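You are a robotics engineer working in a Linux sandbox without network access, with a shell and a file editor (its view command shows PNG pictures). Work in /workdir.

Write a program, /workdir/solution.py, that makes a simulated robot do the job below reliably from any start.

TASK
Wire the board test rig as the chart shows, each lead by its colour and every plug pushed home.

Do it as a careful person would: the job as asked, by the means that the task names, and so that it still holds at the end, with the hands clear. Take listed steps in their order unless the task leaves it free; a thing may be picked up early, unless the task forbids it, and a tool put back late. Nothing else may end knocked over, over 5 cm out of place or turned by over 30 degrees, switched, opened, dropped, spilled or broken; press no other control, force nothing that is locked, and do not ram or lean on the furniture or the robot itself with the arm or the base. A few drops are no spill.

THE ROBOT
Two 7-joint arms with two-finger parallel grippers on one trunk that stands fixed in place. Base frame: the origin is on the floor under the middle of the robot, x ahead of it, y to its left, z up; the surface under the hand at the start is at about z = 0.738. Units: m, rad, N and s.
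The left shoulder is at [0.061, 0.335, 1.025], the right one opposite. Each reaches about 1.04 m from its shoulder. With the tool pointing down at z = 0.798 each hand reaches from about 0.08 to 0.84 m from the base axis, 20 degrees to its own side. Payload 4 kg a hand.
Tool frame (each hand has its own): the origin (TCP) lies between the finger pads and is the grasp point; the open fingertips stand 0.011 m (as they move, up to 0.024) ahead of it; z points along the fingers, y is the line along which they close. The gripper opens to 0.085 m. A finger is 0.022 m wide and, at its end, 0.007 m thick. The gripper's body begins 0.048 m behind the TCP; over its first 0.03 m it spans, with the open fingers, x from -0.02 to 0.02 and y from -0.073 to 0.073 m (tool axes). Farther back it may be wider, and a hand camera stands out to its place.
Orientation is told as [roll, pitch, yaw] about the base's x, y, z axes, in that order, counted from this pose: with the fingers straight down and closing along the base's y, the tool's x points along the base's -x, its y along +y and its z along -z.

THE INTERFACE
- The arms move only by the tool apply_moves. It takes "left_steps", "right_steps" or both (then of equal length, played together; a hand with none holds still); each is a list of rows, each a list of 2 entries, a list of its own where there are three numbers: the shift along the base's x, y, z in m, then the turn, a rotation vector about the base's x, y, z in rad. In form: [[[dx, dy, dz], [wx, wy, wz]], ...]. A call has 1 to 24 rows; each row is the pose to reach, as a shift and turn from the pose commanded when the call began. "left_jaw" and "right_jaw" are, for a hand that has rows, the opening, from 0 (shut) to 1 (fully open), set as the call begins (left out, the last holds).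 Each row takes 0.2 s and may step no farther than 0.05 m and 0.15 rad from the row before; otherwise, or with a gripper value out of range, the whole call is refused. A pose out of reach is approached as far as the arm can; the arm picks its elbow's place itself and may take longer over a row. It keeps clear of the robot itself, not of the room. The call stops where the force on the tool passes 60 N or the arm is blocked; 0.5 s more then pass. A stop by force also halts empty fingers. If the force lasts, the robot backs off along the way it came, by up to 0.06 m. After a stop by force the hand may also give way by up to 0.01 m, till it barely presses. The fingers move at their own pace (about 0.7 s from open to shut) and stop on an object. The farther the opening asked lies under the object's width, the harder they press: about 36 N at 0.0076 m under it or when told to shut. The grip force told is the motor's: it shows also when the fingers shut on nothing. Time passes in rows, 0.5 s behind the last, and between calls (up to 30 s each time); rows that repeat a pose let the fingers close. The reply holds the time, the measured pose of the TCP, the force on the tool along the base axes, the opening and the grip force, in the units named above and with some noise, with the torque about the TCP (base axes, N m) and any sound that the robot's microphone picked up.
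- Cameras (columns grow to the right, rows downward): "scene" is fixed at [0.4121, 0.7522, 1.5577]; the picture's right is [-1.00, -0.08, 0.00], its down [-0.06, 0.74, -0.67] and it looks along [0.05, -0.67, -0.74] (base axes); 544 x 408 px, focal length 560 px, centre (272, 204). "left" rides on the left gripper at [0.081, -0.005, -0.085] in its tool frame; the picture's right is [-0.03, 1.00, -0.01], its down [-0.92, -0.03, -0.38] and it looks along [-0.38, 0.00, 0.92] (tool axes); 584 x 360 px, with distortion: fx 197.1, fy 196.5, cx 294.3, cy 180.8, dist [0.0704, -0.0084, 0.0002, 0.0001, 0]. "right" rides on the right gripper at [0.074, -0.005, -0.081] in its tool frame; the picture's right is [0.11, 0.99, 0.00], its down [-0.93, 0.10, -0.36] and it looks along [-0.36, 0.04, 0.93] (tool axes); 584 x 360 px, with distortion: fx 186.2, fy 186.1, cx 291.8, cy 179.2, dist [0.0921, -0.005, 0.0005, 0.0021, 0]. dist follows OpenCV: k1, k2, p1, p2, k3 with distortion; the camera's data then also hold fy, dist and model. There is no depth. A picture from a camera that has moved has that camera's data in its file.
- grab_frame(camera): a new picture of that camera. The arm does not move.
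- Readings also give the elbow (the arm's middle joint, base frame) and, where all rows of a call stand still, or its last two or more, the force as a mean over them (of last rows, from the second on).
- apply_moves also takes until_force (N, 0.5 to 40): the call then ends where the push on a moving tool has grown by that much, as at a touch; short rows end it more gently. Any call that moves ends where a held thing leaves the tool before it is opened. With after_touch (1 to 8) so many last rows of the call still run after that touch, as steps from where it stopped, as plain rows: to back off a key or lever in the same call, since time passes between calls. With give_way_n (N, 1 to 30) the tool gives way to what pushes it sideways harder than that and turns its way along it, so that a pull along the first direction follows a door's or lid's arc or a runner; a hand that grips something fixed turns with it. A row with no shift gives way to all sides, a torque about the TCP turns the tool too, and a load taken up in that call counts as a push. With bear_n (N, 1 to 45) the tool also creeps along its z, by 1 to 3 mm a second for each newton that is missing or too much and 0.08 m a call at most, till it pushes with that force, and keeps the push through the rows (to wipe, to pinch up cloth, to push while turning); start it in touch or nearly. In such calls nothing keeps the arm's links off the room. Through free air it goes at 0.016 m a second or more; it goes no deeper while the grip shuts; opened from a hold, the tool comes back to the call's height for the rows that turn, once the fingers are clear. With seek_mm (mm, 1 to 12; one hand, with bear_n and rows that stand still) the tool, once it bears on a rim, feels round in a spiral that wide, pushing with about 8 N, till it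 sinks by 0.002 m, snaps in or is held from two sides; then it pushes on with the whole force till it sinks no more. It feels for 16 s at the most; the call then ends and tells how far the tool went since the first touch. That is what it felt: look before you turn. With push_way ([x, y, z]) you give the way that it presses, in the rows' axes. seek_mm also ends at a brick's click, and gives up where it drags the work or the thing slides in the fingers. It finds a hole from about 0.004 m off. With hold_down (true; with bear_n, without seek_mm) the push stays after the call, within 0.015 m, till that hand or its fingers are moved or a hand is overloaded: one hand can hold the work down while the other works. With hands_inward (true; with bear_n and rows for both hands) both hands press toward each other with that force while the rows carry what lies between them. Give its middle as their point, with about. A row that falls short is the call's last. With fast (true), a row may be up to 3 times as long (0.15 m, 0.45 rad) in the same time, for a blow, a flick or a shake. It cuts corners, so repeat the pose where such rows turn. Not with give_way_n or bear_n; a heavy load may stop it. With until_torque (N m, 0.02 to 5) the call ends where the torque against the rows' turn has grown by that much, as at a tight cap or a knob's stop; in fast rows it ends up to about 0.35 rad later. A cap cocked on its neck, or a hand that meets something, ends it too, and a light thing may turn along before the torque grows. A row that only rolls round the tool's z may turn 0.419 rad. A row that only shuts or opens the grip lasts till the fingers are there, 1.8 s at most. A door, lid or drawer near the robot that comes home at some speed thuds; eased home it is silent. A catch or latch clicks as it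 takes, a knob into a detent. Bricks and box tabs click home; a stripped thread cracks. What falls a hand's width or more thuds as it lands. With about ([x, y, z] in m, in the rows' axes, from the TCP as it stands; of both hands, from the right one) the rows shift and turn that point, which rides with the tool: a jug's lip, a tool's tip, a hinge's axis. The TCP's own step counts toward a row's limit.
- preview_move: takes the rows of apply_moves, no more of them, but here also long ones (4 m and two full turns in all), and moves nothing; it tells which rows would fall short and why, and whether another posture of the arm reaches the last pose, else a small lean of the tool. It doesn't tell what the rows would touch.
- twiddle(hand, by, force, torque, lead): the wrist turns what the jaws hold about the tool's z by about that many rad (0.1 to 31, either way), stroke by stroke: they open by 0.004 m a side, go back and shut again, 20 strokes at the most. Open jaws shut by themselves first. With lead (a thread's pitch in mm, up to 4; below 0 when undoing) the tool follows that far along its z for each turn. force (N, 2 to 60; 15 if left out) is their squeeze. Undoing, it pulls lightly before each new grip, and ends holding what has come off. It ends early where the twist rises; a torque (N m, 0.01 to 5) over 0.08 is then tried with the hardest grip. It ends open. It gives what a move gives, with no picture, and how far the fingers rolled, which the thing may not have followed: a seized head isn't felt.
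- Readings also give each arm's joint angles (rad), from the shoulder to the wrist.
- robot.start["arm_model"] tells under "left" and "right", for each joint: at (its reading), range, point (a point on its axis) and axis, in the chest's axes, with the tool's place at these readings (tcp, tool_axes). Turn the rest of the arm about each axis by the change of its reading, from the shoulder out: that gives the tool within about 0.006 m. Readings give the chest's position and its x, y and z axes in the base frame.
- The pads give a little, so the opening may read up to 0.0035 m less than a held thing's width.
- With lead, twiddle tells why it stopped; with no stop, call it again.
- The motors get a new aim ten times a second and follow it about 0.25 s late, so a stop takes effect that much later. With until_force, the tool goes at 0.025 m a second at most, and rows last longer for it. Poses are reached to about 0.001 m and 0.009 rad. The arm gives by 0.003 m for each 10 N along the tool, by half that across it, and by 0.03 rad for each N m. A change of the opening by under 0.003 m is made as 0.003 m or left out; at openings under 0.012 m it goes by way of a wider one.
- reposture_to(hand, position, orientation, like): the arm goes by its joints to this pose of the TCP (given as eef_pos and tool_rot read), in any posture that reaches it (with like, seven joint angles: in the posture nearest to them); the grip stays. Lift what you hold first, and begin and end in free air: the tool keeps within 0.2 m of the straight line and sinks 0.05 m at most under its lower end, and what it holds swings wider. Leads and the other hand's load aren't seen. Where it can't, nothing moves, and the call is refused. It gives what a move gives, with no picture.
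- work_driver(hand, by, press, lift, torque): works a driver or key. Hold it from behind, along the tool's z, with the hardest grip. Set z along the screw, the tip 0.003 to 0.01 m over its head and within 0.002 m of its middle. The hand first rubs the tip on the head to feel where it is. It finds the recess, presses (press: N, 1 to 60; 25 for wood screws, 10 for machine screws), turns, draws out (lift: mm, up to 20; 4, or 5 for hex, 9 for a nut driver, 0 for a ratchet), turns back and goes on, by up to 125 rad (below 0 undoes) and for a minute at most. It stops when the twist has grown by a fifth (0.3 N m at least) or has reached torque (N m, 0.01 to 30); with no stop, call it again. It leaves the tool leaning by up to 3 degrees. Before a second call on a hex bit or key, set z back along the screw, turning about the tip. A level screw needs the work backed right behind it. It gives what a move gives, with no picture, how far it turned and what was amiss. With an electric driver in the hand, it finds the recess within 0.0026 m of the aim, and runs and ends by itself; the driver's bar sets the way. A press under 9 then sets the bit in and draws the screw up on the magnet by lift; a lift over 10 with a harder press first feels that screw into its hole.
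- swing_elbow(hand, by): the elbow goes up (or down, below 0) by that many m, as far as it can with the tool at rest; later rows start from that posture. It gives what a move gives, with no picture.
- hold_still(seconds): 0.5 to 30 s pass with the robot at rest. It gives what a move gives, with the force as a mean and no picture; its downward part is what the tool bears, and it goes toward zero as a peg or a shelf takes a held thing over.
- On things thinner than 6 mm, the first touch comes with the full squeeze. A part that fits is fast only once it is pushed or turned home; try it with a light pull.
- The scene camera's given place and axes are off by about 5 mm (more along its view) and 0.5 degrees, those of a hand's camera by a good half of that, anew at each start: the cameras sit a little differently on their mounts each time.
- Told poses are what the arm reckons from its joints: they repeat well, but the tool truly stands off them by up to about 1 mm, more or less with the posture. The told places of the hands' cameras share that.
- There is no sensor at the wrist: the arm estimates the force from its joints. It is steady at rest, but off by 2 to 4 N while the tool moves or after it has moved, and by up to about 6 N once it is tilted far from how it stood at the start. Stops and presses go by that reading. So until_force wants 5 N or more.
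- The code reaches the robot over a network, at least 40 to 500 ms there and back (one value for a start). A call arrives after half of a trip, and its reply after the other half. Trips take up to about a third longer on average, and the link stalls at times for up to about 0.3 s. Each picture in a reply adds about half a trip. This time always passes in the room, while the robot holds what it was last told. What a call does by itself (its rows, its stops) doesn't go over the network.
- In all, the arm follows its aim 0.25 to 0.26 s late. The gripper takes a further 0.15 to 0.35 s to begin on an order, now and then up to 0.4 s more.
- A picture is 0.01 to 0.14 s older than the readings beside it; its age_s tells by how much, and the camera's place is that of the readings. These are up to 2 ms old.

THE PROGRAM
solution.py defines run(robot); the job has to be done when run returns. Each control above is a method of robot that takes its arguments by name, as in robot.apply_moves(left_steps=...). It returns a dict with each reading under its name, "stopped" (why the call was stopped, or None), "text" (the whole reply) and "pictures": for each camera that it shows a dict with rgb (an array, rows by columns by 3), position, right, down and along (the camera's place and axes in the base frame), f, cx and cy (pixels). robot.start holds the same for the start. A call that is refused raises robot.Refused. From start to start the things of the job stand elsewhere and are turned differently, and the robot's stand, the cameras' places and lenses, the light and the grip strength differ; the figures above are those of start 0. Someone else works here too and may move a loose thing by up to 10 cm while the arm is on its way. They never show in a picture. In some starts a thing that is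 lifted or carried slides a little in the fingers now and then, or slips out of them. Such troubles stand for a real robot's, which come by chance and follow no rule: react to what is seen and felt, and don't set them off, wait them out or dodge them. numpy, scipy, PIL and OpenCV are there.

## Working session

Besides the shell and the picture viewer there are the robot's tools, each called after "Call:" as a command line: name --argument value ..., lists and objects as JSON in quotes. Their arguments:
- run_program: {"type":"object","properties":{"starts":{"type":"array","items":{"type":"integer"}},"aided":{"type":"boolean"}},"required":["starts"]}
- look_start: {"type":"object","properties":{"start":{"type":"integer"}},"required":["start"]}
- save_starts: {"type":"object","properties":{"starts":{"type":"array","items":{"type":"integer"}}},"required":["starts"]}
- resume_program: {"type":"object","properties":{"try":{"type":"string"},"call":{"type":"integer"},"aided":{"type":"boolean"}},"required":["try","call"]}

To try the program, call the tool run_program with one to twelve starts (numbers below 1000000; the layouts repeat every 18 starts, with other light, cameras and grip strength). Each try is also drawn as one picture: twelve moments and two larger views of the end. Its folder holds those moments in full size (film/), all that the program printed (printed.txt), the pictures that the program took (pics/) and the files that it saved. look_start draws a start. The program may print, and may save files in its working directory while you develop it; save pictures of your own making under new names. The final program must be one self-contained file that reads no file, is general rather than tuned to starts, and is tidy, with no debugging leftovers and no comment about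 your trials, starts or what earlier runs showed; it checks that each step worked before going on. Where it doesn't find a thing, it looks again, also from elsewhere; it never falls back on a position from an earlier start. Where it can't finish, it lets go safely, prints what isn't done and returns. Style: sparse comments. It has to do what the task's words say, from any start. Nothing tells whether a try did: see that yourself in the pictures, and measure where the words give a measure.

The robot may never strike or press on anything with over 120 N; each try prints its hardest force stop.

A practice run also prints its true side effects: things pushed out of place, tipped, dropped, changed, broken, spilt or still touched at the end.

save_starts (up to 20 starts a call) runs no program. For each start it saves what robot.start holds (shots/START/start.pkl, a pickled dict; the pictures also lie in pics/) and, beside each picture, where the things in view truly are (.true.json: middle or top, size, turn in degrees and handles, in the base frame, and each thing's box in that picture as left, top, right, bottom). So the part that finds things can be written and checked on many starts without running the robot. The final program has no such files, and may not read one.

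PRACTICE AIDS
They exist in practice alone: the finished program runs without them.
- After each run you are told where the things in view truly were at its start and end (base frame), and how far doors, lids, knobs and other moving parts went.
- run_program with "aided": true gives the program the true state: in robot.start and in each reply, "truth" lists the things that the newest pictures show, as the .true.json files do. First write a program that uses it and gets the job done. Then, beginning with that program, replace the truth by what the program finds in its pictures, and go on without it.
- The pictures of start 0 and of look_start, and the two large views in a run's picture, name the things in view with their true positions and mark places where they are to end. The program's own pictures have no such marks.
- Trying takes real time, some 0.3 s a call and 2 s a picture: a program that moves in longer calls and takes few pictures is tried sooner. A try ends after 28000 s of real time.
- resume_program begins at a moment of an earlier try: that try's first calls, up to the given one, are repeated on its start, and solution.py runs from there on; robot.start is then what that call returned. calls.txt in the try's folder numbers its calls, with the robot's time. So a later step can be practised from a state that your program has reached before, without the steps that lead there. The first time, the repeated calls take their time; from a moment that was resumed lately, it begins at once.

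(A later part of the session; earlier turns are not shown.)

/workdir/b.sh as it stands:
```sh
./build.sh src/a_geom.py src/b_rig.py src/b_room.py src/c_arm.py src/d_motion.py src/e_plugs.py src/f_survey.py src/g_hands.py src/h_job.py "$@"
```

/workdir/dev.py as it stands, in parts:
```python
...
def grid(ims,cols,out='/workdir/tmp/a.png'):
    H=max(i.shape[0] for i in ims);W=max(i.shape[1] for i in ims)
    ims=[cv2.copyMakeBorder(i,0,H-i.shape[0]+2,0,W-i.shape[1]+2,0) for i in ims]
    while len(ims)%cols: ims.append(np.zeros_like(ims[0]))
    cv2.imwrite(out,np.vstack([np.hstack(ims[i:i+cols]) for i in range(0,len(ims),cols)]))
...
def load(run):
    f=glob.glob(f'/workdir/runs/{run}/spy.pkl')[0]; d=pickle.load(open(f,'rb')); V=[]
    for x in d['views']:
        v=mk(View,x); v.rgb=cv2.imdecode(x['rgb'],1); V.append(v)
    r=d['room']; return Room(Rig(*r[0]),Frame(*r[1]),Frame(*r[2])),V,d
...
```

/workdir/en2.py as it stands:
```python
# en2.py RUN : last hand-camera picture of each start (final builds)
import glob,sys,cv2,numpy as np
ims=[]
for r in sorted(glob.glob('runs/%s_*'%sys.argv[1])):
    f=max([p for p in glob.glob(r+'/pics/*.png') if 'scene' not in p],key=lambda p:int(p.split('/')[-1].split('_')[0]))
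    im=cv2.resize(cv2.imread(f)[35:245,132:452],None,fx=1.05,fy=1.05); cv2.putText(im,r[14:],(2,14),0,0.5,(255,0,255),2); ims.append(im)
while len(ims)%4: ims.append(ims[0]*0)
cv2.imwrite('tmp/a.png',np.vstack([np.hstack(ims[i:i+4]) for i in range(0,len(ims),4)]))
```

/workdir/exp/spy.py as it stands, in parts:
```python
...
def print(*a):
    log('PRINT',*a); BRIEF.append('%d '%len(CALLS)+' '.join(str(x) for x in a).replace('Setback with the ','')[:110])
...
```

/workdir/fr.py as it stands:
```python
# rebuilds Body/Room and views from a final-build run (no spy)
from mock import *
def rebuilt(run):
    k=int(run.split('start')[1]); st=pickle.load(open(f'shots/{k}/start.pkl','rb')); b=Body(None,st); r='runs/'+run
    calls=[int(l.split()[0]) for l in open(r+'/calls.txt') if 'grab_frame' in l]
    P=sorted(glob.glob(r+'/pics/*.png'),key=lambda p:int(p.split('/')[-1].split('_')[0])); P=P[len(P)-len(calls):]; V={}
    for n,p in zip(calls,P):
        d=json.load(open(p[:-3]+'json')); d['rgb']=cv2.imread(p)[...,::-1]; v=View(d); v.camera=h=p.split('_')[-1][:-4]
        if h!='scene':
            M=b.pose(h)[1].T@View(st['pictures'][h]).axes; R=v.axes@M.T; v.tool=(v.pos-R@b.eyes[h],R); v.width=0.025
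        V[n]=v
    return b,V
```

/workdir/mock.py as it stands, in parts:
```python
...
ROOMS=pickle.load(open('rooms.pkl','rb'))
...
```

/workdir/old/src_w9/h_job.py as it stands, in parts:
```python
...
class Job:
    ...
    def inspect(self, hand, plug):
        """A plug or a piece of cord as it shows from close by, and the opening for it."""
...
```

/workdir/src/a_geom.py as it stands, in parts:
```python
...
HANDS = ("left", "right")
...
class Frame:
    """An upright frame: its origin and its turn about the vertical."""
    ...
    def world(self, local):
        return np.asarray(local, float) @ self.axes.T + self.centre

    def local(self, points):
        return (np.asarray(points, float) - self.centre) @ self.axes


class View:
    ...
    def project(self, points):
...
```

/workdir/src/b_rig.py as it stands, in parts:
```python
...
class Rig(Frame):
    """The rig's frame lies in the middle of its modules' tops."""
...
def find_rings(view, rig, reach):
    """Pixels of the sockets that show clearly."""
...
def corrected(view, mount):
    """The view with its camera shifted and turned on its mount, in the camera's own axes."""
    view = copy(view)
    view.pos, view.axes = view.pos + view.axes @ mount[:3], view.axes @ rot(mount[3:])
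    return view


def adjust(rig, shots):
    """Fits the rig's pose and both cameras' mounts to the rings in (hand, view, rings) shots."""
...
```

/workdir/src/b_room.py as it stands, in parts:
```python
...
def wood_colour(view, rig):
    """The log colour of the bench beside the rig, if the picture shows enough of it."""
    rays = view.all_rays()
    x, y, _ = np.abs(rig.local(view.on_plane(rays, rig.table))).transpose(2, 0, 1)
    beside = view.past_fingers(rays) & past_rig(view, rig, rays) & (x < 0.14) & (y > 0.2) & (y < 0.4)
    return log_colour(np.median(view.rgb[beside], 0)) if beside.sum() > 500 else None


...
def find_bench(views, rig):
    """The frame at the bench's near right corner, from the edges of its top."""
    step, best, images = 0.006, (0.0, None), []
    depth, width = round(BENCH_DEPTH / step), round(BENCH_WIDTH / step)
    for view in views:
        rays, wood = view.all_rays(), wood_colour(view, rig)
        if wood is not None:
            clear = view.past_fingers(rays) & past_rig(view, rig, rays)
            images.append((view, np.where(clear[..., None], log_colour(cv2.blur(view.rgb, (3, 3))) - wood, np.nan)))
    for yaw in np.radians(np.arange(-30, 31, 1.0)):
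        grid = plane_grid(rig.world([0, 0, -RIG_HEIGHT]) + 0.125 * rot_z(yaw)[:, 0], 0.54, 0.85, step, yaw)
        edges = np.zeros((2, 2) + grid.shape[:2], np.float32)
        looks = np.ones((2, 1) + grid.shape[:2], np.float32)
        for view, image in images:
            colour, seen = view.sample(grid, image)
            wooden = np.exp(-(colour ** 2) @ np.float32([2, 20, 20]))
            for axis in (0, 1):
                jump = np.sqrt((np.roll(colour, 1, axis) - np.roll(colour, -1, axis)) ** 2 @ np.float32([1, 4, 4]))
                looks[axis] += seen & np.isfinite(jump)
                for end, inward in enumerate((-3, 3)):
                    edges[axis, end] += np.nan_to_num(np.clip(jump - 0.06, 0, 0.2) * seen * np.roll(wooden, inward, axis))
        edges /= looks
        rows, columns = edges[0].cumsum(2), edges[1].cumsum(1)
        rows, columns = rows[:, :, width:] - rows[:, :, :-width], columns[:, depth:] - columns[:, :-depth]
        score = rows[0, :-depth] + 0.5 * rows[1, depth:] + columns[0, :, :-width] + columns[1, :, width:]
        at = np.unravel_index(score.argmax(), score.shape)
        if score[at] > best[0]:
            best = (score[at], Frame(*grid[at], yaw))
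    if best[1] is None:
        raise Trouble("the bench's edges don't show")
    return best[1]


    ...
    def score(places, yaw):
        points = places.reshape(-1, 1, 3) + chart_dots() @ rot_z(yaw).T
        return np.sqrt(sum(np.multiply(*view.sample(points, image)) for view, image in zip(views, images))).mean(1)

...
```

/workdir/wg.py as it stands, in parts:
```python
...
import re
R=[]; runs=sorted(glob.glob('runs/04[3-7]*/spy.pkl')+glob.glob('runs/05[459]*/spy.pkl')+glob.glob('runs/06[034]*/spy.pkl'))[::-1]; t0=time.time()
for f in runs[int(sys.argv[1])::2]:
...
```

```bash
cd /workdir && cat > tmp/t1.py <<'E'
from fr import *
np.set_printoptions(precision=3,suppress=True)
b,V=rebuilt('065_start416')
rig=Rig(*ROOMS[2][0].centre,ROOMS[2][0].yaw)
views=[(V[n].camera,V[n]) for n in V if 8<=n<=38]
mounts={h:np.zeros(6) for h in HANDS}
for reach in (0.016,0.004):
    shots=[(h,v,find_rings(corrected(v,mounts[h]),rig,reach)) for h,v in views]; shots=[s for s in shots if len(s[2])>=4]
    rig,mounts,_=adjust(rig,shots)
for n in (4,5,10): V[n].width=0.085
def cor(n):
    v=corrected(V[n],mounts[V[n].camera]); v.tool,v.width=V[n].tool,V[n].width; return v
N=[n for n in V if 4<=n<=32]; W=[cor(n) for n in N]
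bench=find_bench(W,rig); true=ROOMS[2][1]
print(bench.centre,np.degrees(bench.yaw),true.centre,np.degrees(true.yaw),[wood_colour(v,rig) is not None for v in W])
print([(k,*(ROOMS[k][1].local(ROOMS[k][0].centre)[:2]*100).round().astype(int).tolist(),round(100*ROOMS[k][1].local(np.zeros(3))[1]),round(np.degrees(ROOMS[k][1].yaw))) for k in range(18)])
pickle.dump((W,rig),open('tmp/s416.pkl','wb'))
ims=[]
for v in W:
    im=v.rgb[...,::-1].copy()
    for f,c in ((bench,(0,0,255)),(true,(255,255,0))):
        C=np.array([[0,0,0],[.79,0,0],[.79,1.24,0],[0,1.24,0],[0,0,0]]); P=f.world(np.linspace(C[:-1],C[1:],40).reshape(-1,3)); P[:,2]=rig.table
        for p in v.project(P[(P-v.pos)@v.axes[:,2]>0.05]): cv2.circle(im,tuple(np.int32(p.clip(-99,999)).tolist()),2,c,-1)
    ims.append(cv2.resize(im,None,fx=.56,fy=.56))
while len(ims)%4: ims.append(ims[0]*0)
cv2.imwrite('tmp/a.png',np.vstack([np.hstack(ims[i:i+4]) for i in range(0,len(ims),4)]))
E
PYTHONPATH=$PYTHONPATH:.:src python3 tmp/t1.py
```

```text
[ 0.462 -0.832  0.744] 9.0 [ 0.418 -0.616  0.738] 8.0 [True, True, True, True, False, True, True, True, True, False, True, True]
[(0, 20, 63, 51, -13), (1, 23, 60, 48, -7), (2, 26, 63, 67, 8), (3, 28, 61, 47, -11), (4, 23, 66, 53, -4), (5, 24, 60, 60, 7), (6, 23, 60, 58, 2), (7, 22, 64, 54, 7), (8, 22, 58, 58, -11), (9, 22, 60, 54, -14), (10, 24, 57, 55, 7), (11, 20, 65, 54, -7), (12, 22, 62, 55, -7), (13, 25, 59, 49, 0), (14, 25, 61, 59, 9), (15, 25, 62, 52, -12), (16, 23, 62, 70, 13), (17, 22, 65, 51, -3)]
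```

View /workdir/tmp/a.png

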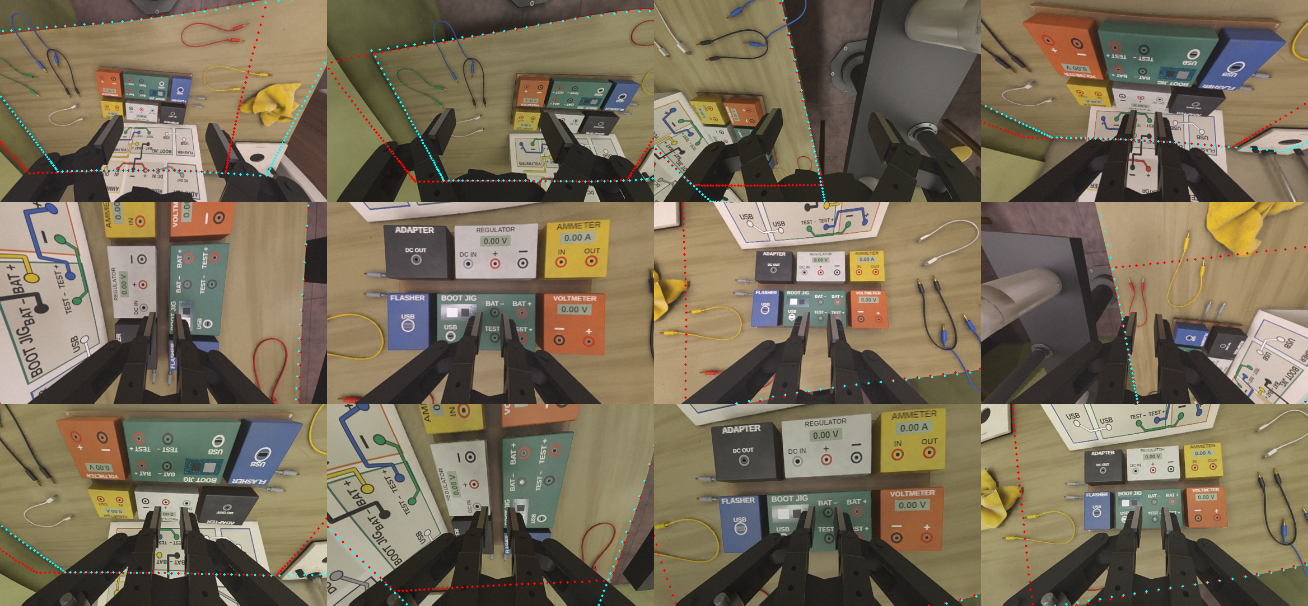

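```bash
cd /workdir && cat > tmp/e.py <<'E'
s=open('src/b_room.py').read()
old='''        edges /= looks
'''
new='''        edges, grid = (edges / looks)[..., 1:-1, 1:-1], grid[1:-1, 1:-1]  # the outermost jumps wrap round
'''
assert s.count(old)==1; s=s.replace(old,new).replace('0.54, 0.85, step, yaw)','0.54, 0.78, step, yaw)'); open('src/b_room.py','w').write(s)
E
python3 tmp/e.py
cat > fb2.py <<'E'
# find_bench on stored surveys, yaw searched only near the known one
from fr import *
import b_room,inspect
src=inspect.getsource(b_room.find_bench).replace('np.radians(np.arange(-30, 31, 1.0))','YAWS').replace('best = (score[at], Frame(*grid[at], yaw))','p=score.max(0); far=abs(np.arange(len(p))-at[1])>4; best = (score[at], (Frame(*grid[at], yaw),(score[at]-p[far].max())/(score[at]-np.median(p))))')
G=dict(b_room.__dict__); exec(src,G); out=[]; t0=time.time(); part=int(sys.argv[1])
def test(name,W,rig,k):
    true=ROOMS[k%18][1]; G['YAWS']=true.yaw+np.radians([-1,0,1]); b,m=G['find_bench'](W,rig); out.append((round(float(m),2),name,round(1000*true.local(b.world([0.15,0,0]))[1])))
if part==0: W,rig=pickle.load(open('tmp/s416.pkl','rb')); b=find_bench(W,rig); print(b.centre,np.degrees(b.yaw)); test('416',W,rig,416); print(out)
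for f in sorted(glob.glob('runs/04[3-7]*/spy.pkl')+glob.glob('runs/05[459]*/spy.pkl')+glob.glob('runs/06[034]*/spy.pkl'))[::-1][part::2]:
    if time.time()-t0>75: break
    run=f[5:-8]; d=pickle.load(open(f,'rb')); V=[]
    for x in d['views']:
        if x['tag']!='survey': rig=Rig(*x['rig']); break
        if x['camera']!='scene' and x['rig'] and x['rig']!=[y for y in d['views'] if y['tag']!='survey'][0]['rig']:
            v=mk(View,x); v.rgb=cv2.imdecode(x['rgb'],1); V.append(corrected(v,d['mounts'][v.camera]))
    test(run[9:],V,rig,int(run[9:]))
print(len(out),sorted(out)[:5],sorted(out,key=lambda o:-abs(o[2]))[:5])
E
(python3 fb2.py 0 > tmp/w0.txt 2>&1 & python3 fb2.py 1 > tmp/w1.txt 2>&1; wait); cat tmp/w0.txt tmp/w1.txt
awk '{d=$2-p; p=$2; printf "%s%s%.0f ", ($4=="grab_frame"?"\n"$1"G":""), ($4=="reposture_to"?"R":""), d}' runs/065_start428/calls.txt | awk 'NF>6' | cut -c1-100 | head -40; python3 en2.py 065; cp tmp/a.png tmp/b.png
python3 - <<'E'
import cv2,glob,numpy as np
r='runs/065_start428'
f=max([p for p in glob.glob(r+'/pics/*.png') if 'scene' not in p],key=lambda p:int(p.split('/')[-1].split('_')[0]))
a=cv2.imread('tmp/b.png'); z=cv2.resize(cv2.imread(f)[115:185,270:400],None,fx=3.1,fy=3.1,interpolation=cv2.INTER_CUBIC); a[-z.shape[0]:,-z.shape[1]:]=z; cv2.imwrite('tmp/a.png',a)
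E
```

```text
[ 0.4272 -0.6123  0.7442] 9.0
[(0.86, '416', 5)]
35 [(0.56, '402', -1), (0.69, '117', 3), (0.72, '315', 9), (0.74, '305', 1), (0.74, '90', -5)] [(0.94, '340', 35), (0.96, '322', 29), (0.94, '214', 29), (0.95, '178', 29), (0.81, '124', 28)]
37 [(0.59, '144', -5), (0.68, '160', 29), (0.7, '138', 4), (0.77, '125', 0), (0.78, '318', 3)] [(0.97, '196', 29), (0.68, '160', 29), (0.97, '142', 29), (0.96, '250', 28), (0.95, '232', 28)]
26G0 2 R4 13 R4 R2 R4 R3 
43G0 5 2 1 10 10 4 4 3 2 2 2 4 5 2 5 
59G0 2 4 1 2 3 5 5 
69G0 6 2 2 3 3 4 3 2 1 2 4 3 
82G0 2 18 1 2 1 2 2 4 6 3 
97G0 4 2 2 24 3 7 3 2 2 2 2 R5 5 2 4 
113G0 3 4 1 2 3 5 4 4 
124G0 3 2 2 4 2 5 3 2 2 2 4 3 
137G0 3 4 1 2 3 5 4 
149G0 3 2 2 19 3 7 3 2 2 2 2 R5 5 2 5 
165G0 2 4 2 3 3 5 3 4 
176G0 3 2 2 4 3 6 3 2 1 3 4 4 
189G0 2 4 2 2 3 5 4 
201G0 4 2 2 17 4 5 3 2 1 2 4 4 2 5 
216G0 2 5 1 2 3 5 5 
226G0 4 2 2 3 3 5 3 2 1 2 4 4 
239G0 2 4 1 2 3 5 3 
253G0 5 2 1 26 3 2 6 3 2 1 2 4 4 2 4 
269G0 3 4 1 2 3 5 4 5 
280G0 4 2 2 3 3 4 3 2 2 2 4 3 
293G0 2 4 1 2 3 5 5 
309G0 4 2 2 3 2 2 2 
319G0 3 2 2 25 3 5 3 2 1 2 4 4 2 5 
334G0 2 4 1 2 4 5 5 
344G0 3 2 1 2 4 4 3 2 1 2 4 5 
357G0 2 4 1 2 3 5 4 3 
372G0 4 2 1 4 1 3 3 
382G0 3 2 2 18 3 6 3 2 1 2 2 R3 R3 4 2 6 
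399G0 2 5 1 2 3 5 2 5 
410G0 3 2 2 4 3 6 3 2 2 2 4 4 
423G0 2 4 1 2 3 5 3 
```

View /workdir/tmp/a.png

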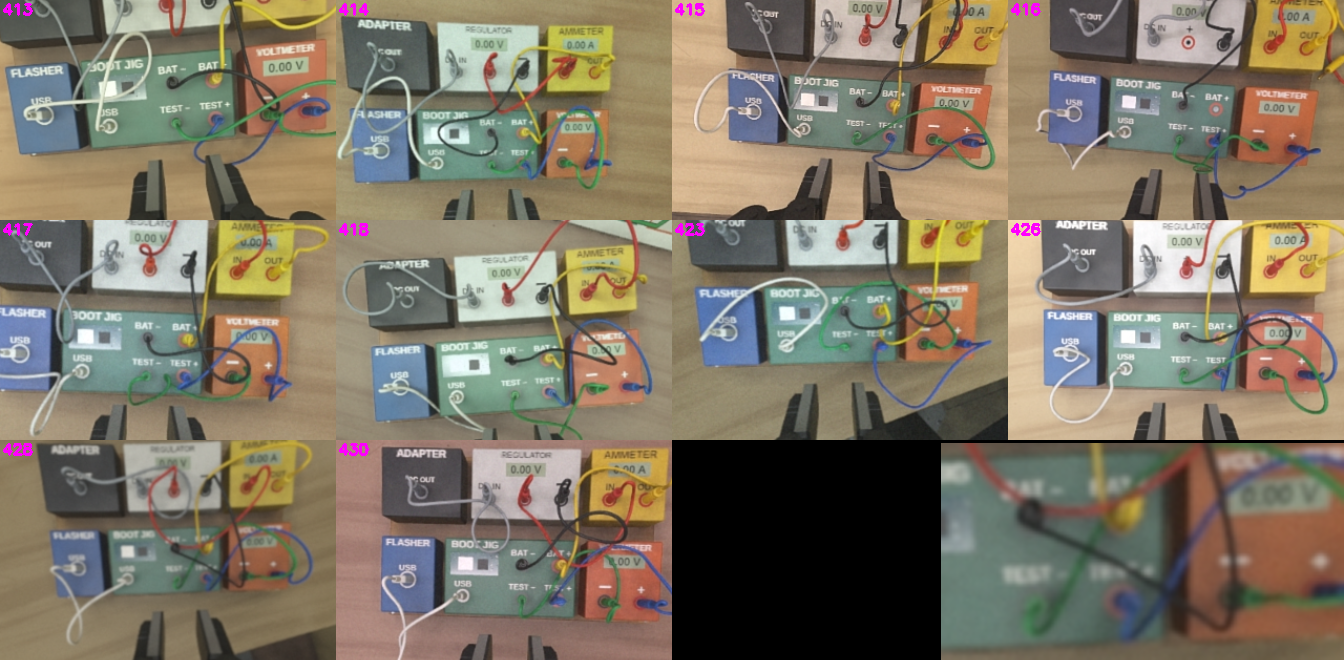

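```bash
cd /workdir && bash b.sh && python3 -m py_compile solution.py && cp solution.py old/final_d.py && diff old/final_c.py solution.py; wc solution.py; md5sum solution.py
```

```text
385c385
<         grid = plane_grid(rig.world([0, 0, -RIG_HEIGHT]) + 0.125 * rot_z(yaw)[:, 0], 0.54, 0.85, step, yaw)
---
>         grid = plane_grid(rig.world([0, 0, -RIG_HEIGHT]) + 0.125 * rot_z(yaw)[:, 0], 0.54, 0.78, step, yaw)
396c396
<         edges /= looks
---
>         edges, grid = (edges / looks)[..., 1:-1, 1:-1], grid[1:-1, 1:-1]  # the outermost jumps wrap round
  2150  14017 116086 solution.py
2f7120cf2e0f3c25030d8c5bf0a78637  solution.py
```

Call:
run_program --starts '[434,419,420,421,422]'

```text
start 434: the program ran to its end; ended at 1378 s after 472 calls; force stops 0; side effects: none; picture: runs/067_start434/film.png
truly, at the start (base frame, m): grey test lead middle [0.595, 0.185, 0.744]; grey barrel plug middle [0.584, 0.291, 0.747], turned -90.0 degrees; grey barrel plug middle [0.624, 0.288, 0.747], turned -108.0 degrees; red test lead middle [0.357, 0.243, 0.745]; red banana plug middle [0.332, 0.346, 0.747], turned -142.0 degrees; red banana plug middle [0.368, 0.35, 0.747], turned 178.0 degrees; yellow test lead middle [0.49, 0.341, 0.745]; yellow banana plug middle [0.473, 0.476, 0.747], turned 1.0 degrees; yellow banana plug middle [0.531, 0.41, 0.747], turned -171.0 degrees; black test lead middle [0.5, -0.273, 0.746]; black banana plug middle [0.602, -0.236, 0.747], turned 100.0 degrees; black banana plug middle [0.61, -0.277, 0.747], turned 100.0 degrees; blue test lead middle [0.394, -0.346, 0.743]; blue banana plug middle [0.476, -0.278, 0.747], turned 85.0 degrees; blue banana plug middle [0.503, -0.341, 0.747], turned 115.0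 degrees; green test lead middle [0.525, -0.498, 0.745]
truly, at the end (base frame, m): grey test lead middle [0.581, 0.128, 0.824]; grey barrel plug middle [0.634, 0.176, 0.801], turned -161.0 degrees; grey barrel plug middle [0.629, 0.092, 0.801], turned 53.0 degrees; red test lead middle [0.672, -0.01, 0.814]; red banana plug middle [0.629, 0.048, 0.797], turned 9.0 degrees; red banana plug middle [0.63, -0.053, 0.797], turned 4.0 degrees; yellow test lead middle [0.561, -0.072, 0.821]; yellow banana plug middle [0.549, 0.003, 0.797], turned 113.0 degrees; yellow banana plug middle [0.63, -0.095, 0.797], turned -47.0 degrees; black test lead middle [0.596, 0.004, 0.819]; black banana plug middle [0.629, 0.004, 0.797], turned 129.0 degrees; black banana plug middle [0.549, 0.047, 0.797], turned -51.0 degrees; blue test lead middle [0.479, -0.017, 0.798]; blue banana plug middle [0.507, 0.003, 0.797], turned 106.0 degrees; blue banana plug middle [0.508, -0.096, 0.797], turned -44.0 degrees; green test lead middle [0.533, -0.02, 0.836]
Setback with the grey lead: the pull that freed it may have turned the plug in the fingers.

start 419: the program ran to its end; ended at 1497 s after 536 calls; force stops 0; side effects: none; picture: runs/067_start419/film.png
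truly, at the start (base frame, m): grey test lead middle [0.432, 0.35, 0.742]; grey barrel plug middle [0.413, 0.421, 0.743], turned -153.0 degrees; grey barrel plug middle [0.536, 0.435, 0.743], turned 128.0 degrees; red test lead middle [0.353, 0.286, 0.741]; red banana plug middle [0.312, 0.385, 0.743], turned 3.0 degrees; red banana plug middle [0.335, 0.39, 0.743], turned -163.0 degrees; yellow test lead middle [0.434, 0.246, 0.741]; yellow banana plug middle [0.376, 0.339, 0.747], turned -173.0 degrees; yellow banana plug middle [0.41, 0.354, 0.744], turned -96.0 degrees; black test lead middle [0.451, -0.221, 0.741]; black banana plug middle [0.554, -0.181, 0.743], turned -97.0 degrees; black banana plug middle [0.558, -0.221, 0.743], turned 97.0 degrees; blue test lead middle [0.512, -0.213, 0.741]; blue banana plug middle [0.619, -0.237, 0.743], turned -114.0 degrees; blue banana plug middle [0.602, -0.274, 0.743], turned 67.0 degrees; green test lead middle [0.383, -0.365, 0.741]
truly, at the end (base frame, m): grey test lead middle [0.559, 0.179, 0.816]; grey barrel plug middle [0.545, 0.109, 0.796], turned -153.0 degrees; grey barrel plug middle [0.538, 0.193, 0.797], turned -78.0 degrees; red test lead middle [0.612, 0.013, 0.814]; red banana plug middle [0.567, -0.035, 0.793], turned 39.0 degrees; red banana plug middle [0.552, 0.065, 0.793], turned -59.0 degrees; yellow test lead middle [0.508, -0.017, 0.82]; yellow banana plug middle [0.479, 0.009, 0.793], turned 29.0 degrees; yellow banana plug middle [0.574, -0.076, 0.793], turned -17.0 degrees; black test lead middle [0.498, 0.001, 0.825]; black banana plug middle [0.473, 0.053, 0.793], turned 169.0 degrees; black banana plug middle [0.558, 0.022, 0.793], turned 166.0 degrees; blue test lead middle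 [0.461, -0.066, 0.81]; blue banana plug middle [0.438, 0.003, 0.793], turned -53.0 degrees; blue banana plug middle [0.453, -0.095, 0.793], turned 64.0 degrees; green test lead middle [0.405, 0.032, 0.796]
Setback with the green lead: the right hand didn't get there: stopped in row 6 (right hand): the held thing left the tool; the commanded pose is now the measured one.
Setback with the green lead: the right hand didn't get there: stopped in row 7 (right hand): the held thing left the tool; the commanded pose is now the measured one.
Setback with the green lead: its second plug had to be laid out anew.
Setback with the yellow lead: the pull that freed it may have turned the plug in the fingers.

start 420: the program ran to its end; ended at 1504 s after 490 calls; force stops 0; side effects: none; picture: runs/067_start420/film.png
truly, at the start (base frame, m): grey test lead middle [0.497, 0.336, 0.733]; grey barrel plug middle [0.44, 0.437, 0.735], turned 15.0 degrees; grey barrel plug middle [0.459, 0.407, 0.735], turned -136.0 degrees; red test lead middle [0.371, 0.288, 0.733]; red banana plug middle [0.296, 0.354, 0.735], turned 34.0 degrees; red banana plug middle [0.337, 0.398, 0.735], turned -163.0 degrees; yellow test lead middle [0.461, 0.174, 0.732]; yellow banana plug middle [0.451, 0.284, 0.735], turned -84.0 degrees; yellow banana plug middle [0.492, 0.28, 0.736], turned 165.0 degrees; black test lead middle [0.403, -0.244, 0.733]; black banana plug middle [0.507, -0.209, 0.735], turned -84.0 degrees; black banana plug middle [0.51, -0.249, 0.735], turned -90.0 degrees; blue test lead middle [0.497, -0.261, 0.733]; blue banana plug middle [0.582, -0.192, 0.735], turned -65.0 degrees; blue banana plug middle [0.599, -0.228, 0.735], turned 115.0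 degrees; green test lead middle [0.39, -0.363, 0.733]
truly, at the end (base frame, m): grey test lead middle [0.564, 0.129, 0.808]; grey barrel plug middle [0.551, 0.153, 0.789], turned -95.0 degrees; grey barrel plug middle [0.527, 0.072, 0.789], turned -125.0 degrees; red test lead middle [0.547, -0.043, 0.794]; red banana plug middle [0.494, -0.069, 0.785], turned 20.0 degrees; red banana plug middle [0.517, 0.029, 0.785], turned 180.0 degrees; yellow test lead middle [0.431, -0.058, 0.835]; yellow banana plug middle [0.485, -0.11, 0.785], turned -2.0 degrees; yellow banana plug middle [0.429, 0.004, 0.785], turned 17.0 degrees; black test lead middle [0.434, -0.009, 0.827]; black banana plug middle [0.439, 0.047, 0.785], turned 134.0 degrees; black banana plug middle [0.507, -0.014, 0.785], turned 155.0 degrees; blue test lead middle [0.327, -0.018, 0.819]; blue banana plug middle [0.388, 0.013, 0.785], turned -79.0 degrees; blue banana plug middle [0.366, -0.083, 0.785], turned 147.0 degrees; green test lead middle [0.344, 0.007, 0.805]
Setback with the yellow lead: the pull that freed it may have turned the plug in the fingers.

start 421: the program ran to its end; ended at 1824 s after 591 calls; force stops 0; side effects: none; picture: runs/067_start421/film.png
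truly, at the start (base frame, m): grey test lead middle [0.55, 0.32, 0.752]; grey barrel plug middle [0.548, 0.427, 0.755], turned -11.0 degrees; grey barrel plug middle [0.588, 0.42, 0.755], turned 172.0 degrees; red test lead middle [0.334, 0.319, 0.754]; red banana plug middle [0.283, 0.408, 0.755], turned 28.0 degrees; red banana plug middle [0.301, 0.413, 0.755], turned -52.0 degrees; yellow test lead middle [0.366, 0.359, 0.753]; yellow banana plug middle [0.344, 0.467, 0.755], turned 3.0 degrees; yellow banana plug middle [0.384, 0.468, 0.755], turned -178.0 degrees; black test lead middle [0.414, -0.172, 0.753]; black banana plug middle [0.517, -0.153, 0.755], turned -87.0 degrees; black banana plug middle [0.521, -0.193, 0.755], turned 96.0 degrees; blue test lead middle [0.306, -0.274, 0.751]; blue banana plug middle [0.406, -0.166, 0.755], turned 143.0 degrees; blue banana plug middle [0.393, -0.317, 0.755], turned 105.0 degrees; green test lead middle [0.459, -0.255, 0.753]
truly, at the end (base frame, m): grey test lead middle [0.522, 0.197, 0.865]; grey barrel plug middle [0.533, 0.256, 0.808], turned -165.0 degrees; grey barrel plug middle [0.505, 0.177, 0.809], turned -46.0 degrees; red test lead middle [0.513, 0.05, 0.817]; red banana plug middle [0.469, 0.036, 0.805], turned -86.0 degrees; red banana plug middle [0.494, 0.134, 0.805], turned 160.0 degrees; yellow test lead middle [0.409, 0.072, 0.819]; yellow banana plug middle [0.406, 0.111, 0.805], turned -135.0 degrees; yellow banana plug middle [0.458, -0.004, 0.805], turned 180.0 degrees; black test lead middle [0.468, 0.129, 0.821]; black banana plug middle [0.483, 0.091, 0.805], turned 83.0 degrees; black banana plug middle [0.417, 0.154, 0.805], turned -87.0 degrees; blue test lead middle [0.368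, 0.078, 0.822]; blue banana plug middle [0.34, 0.026, 0.805], turned 166.0 degrees; blue banana plug middle [0.365, 0.122, 0.805], turned 3.0 degrees; green test lead middle [0.347, 0.135, 0.806]
Setback with the yellow lead: the pull that freed it may have turned the plug in the fingers.
Setback with the grey lead: the pull that freed it may have turned the plug in the fingers.
Setback with the grey lead: the plug has given way in the fingers.
Setback with the grey lead: its second plug had to be laid out anew.

start 422: the program ran to its end; ended at 1508 s after 520 calls; force stops 0; side effects: none; picture: runs/067_start422/film.png
truly, at the start (base frame, m): grey test lead middle [0.662, 0.046, 0.735]; grey barrel plug middle [0.627, 0.138, 0.737], turned -69.0 degrees; grey barrel plug middle [0.655, 0.138, 0.736], turned -131.0 degrees; red test lead middle [0.546, 0.182, 0.735]; red banana plug middle [0.499, 0.255, 0.736], turned 4.0 degrees; red banana plug middle [0.504, 0.295, 0.736], turned -163.0 degrees; yellow test lead middle [0.601, 0.245, 0.734]; yellow banana plug middle [0.55, 0.357, 0.736], turned 5.0 degrees; yellow banana plug middle [0.655, 0.347, 0.736], turned -175.0 degrees; black test lead middle [0.511, -0.357, 0.735]; black banana plug middle [0.608, -0.34, 0.736], turned 148.0 degrees; black banana plug middle [0.59, -0.388, 0.736], turned -156.0 degrees; blue test lead middle [0.455, -0.385, 0.736]; blue banana plug middle [0.521, -0.393, 0.737], turned 52.0 degrees; blue banana plug middle [0.572, -0.416, 0.737], turned 154.0 degrees; green test lead middle [0.48, -0.508, 0.734]
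truly, at the end (base frame, m): grey test lead middle [0.643, -0.023, 0.878]; grey barrel plug middle [0.649, -0.005, 0.79], turned 125.0 degrees; grey barrel plug middle [0.631, -0.087, 0.79], turned -170.0 degrees; red test lead middle [0.574, -0.172, 0.806]; red banana plug middle [0.624, -0.131, 0.786], turned 54.0 degrees; red banana plug middle [0.609, -0.231, 0.786], turned -42.0 degrees; yellow test lead middle [0.606, -0.216, 0.81]; yellow banana plug middle [0.603, -0.272, 0.786], turned -39.0 degrees; yellow banana plug middle [0.539, -0.162, 0.786], turned 25.0 degrees; black test lead middle [0.553, -0.152, 0.803]; black banana plug middle [0.545, -0.119, 0.786], turned 98.0 degrees; black banana plug middle [0.618, -0.174, 0.786], turned 67.0 degrees; blue test lead middle [0.482, -0.217, 0.831]; blue banana plug middle [0.497, -0.156, 0.786], turned -169.0 degrees; blue banana plug middle [0.482, -0.254, 0.786], turned 28.0 degrees; green test lead middle [0.511, -0.175, 0.799]
Setback with the white lead: the right arm finds no clear way on.
Setback with the white lead: the right arm finds no clear way on.
Setback with the grey lead: the pull that freed it may have turned the plug in the fingers.
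```

```bash
cd /workdir; cat en2.py; for s in 434 419 420 421 422; do echo == $s; cat runs/067_start$s/printed.txt | tail -8; done; python3 en2.py 067; ls runs/067_start434 runs/067_start434/film
```

```text
# en2.py RUN : last hand-camera picture of each start (final builds)
import glob,sys,cv2,numpy as np
ims=[]
for r in sorted(glob.glob('runs/%s_*'%sys.argv[1])):
    f=max([p for p in glob.glob(r+'/pics/*.png') if 'scene' not in p],key=lambda p:int(p.split('/')[-1].split('_')[0]))
    im=cv2.resize(cv2.imread(f)[35:245,132:452],None,fx=1.05,fy=1.05); cv2.putText(im,r[14:],(2,14),0,0.5,(255,0,255),2); ims.append(im)
while len(ims)%4: ims.append(ims[0]*0)
cv2.imwrite('tmp/a.png',np.vstack([np.hstack(ims[i:i+4]) for i in range(0,len(ims),4)]))
== 434
Setback with the grey lead: the pull that freed it may have turned the plug in the fingers.
== 419
Setback with the green lead: the right hand didn't get there: stopped in row 6 (right hand): the held thing left the tool; the commanded pose is now the measured one.
Setback with the green lead: the right hand didn't get there: stopped in row 7 (right hand): the held thing left the tool; the commanded pose is now the measured one.
Setback with the green lead: its second plug had to be laid out anew.
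Setback with the yellow lead: the pull that freed it may have turned the plug in the fingers.
== 420
Setback with the yellow lead: the pull that freed it may have turned the plug in the fingers.
== 421
Setback with the yellow lead: the pull that freed it may have turned the plug in the fingers.
Setback with the grey lead: the pull that freed it may have turned the plug in the fingers.
Setback with the grey lead: the plug has given way in the fingers.
Setback with the grey lead: its second plug had to be laid out anew.
== 422
Setback with the white lead: the right arm finds no clear way on.
Setback with the white lead: the right arm finds no clear way on.
Setback with the grey lead: the pull that freed it may have turned the plug in the fingers.
runs/067_start434:
calls.txt
film
film.png
pics
printed.txt
solution.py

runs/067_start434/film:
00_0s.png
01_33s.png
02_102s.png
03_158s.png
04_226s.png
05_331s.png
06_422s.png
07_591s.png
08_841s.png
09_1042s.png
10_1221s.png
11_1378s.png
```

View /workdir/tmp/a.png

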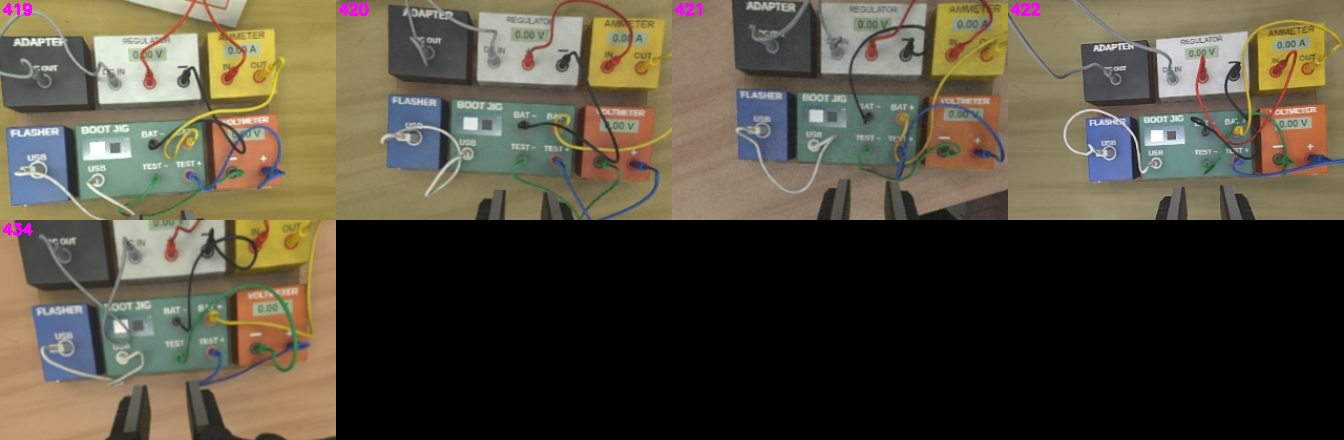

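```bash
cd /workdir && cmp solution.py runs/067_start422/solution.py && echo same; grep -nE "open\(|imwrite|pickle|truth|np\.save|np\.load|print\(" solution.py; grep -nE "^(import|from) " solution.py; for s in 418 423 426 428 430; do echo == $s; cat runs/065_start$s/printed.txt; done; python3 - <<'E'
import cv2,glob,numpy as np
for r in sorted(glob.glob('runs/067_*')):
    print(r,cv2.imread(r+'/film.png').shape, cv2.imread(sorted(glob.glob(r+'/film/*'))[-1]).shape)
ims=[]
for r in sorted(glob.glob('runs/067_*')):
    im=cv2.imread(r+'/film.png'); h=im.shape[0]
    im=im[int(h*0.58):]; im=cv2.resize(im,(950,int(im.shape[0]*950/im.shape[1])),interpolation=cv2.INTER_AREA)
    cv2.putText(im,r[14:],(2,40),0,0.7,(255,0,255),2); ims.append(im)
ims.append(ims[0]*0)
cv2.imwrite('tmp/b.png',np.vstack([np.hstack(ims[i:i+2]) for i in range(0,6,2)]))
E
```

```text
same
1270:                print("Skipping a view of the rig: %s." % trouble)
1297:            print("Looking again, as %s." % trouble)
2111:            print("Setback with the %s lead: %s." % (self.colour, trouble))
2142:        print("Not done: no lead is wired, as the rig and its chart couldn't be made out.")
2148:            print("Not done: the %s lead isn't in %s." % (colour, " and ".join(job.free_sockets(colour))))
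2150:        print("Not done: a plug that was heard coming out isn't home again.")
6:from collections import defaultdict, namedtuple
7:from contextlib import contextmanager
8:from copy import copy
9:from functools import partial
10:from itertools import cycle, product
12:import cv2
13:import numpy as np
14:from scipy.optimize import least_squares, linear_sum_assignment, minimize
15:from scipy.spatial import cKDTree
16:from scipy.spatial.transform import Rotation
== 418
Setback with the white lead: the right hand doesn't hold it as it should.
== 423
Setback with the grey lead: the pull that freed it may have turned the plug in the fingers.
== 426
Setback with the yellow lead: the left hand doesn't hold it as it should.
== 428
Skipping a view of the rig: a move was refused: it found no way there; nothing moved.
== 430
Setback with the red lead: the left hand doesn't hold it as it should.
Setback with the yellow lead: its cord is caught under the rig.
Setback with the yellow lead: the pull that freed it may have turned the plug in the fingers.
Setback with the grey lead: the pull that freed it may have turned the plug in the fingers.
runs/067_start419 (1000, 1280, 3) (400, 640, 3)
runs/067_start420 (1000, 1280, 3) (400, 640, 3)
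runs/067_start421 (1000, 1280, 3) (400, 640, 3)
runs/067_start422 (1000, 1280, 3) (400, 640, 3)
runs/067_start434 (1000, 1280, 3) (400, 640, 3)
```

View /workdir/tmp/b.png

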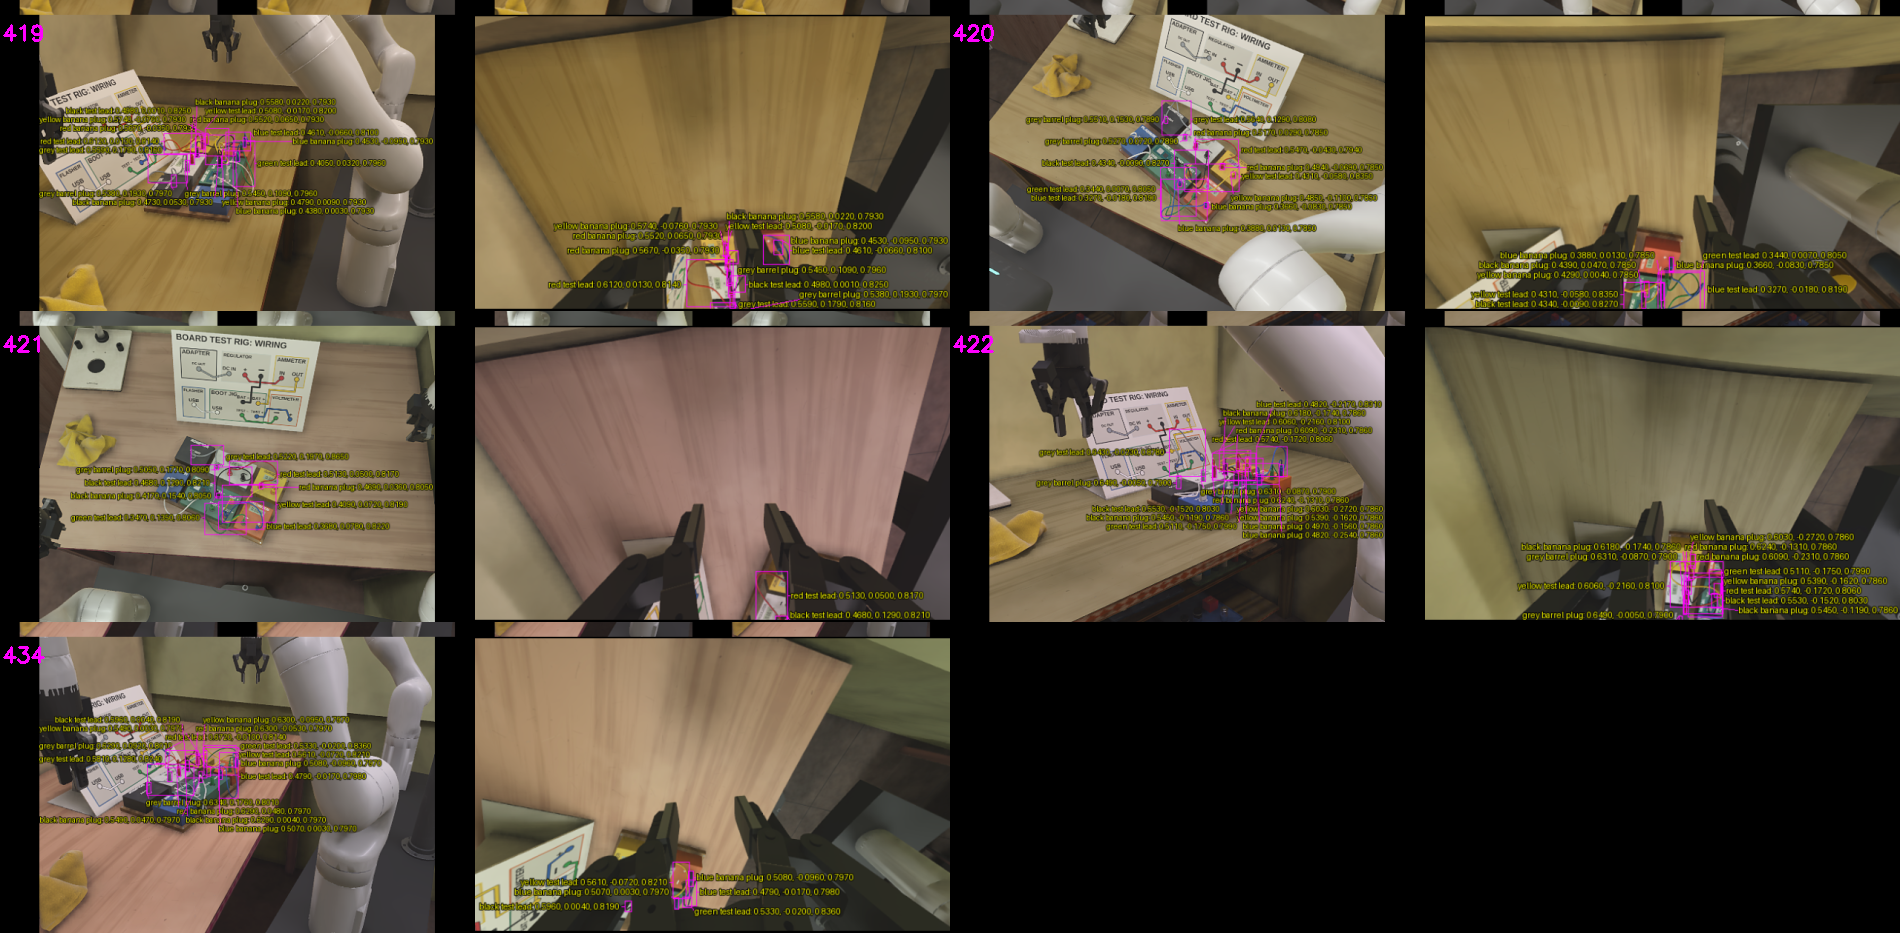

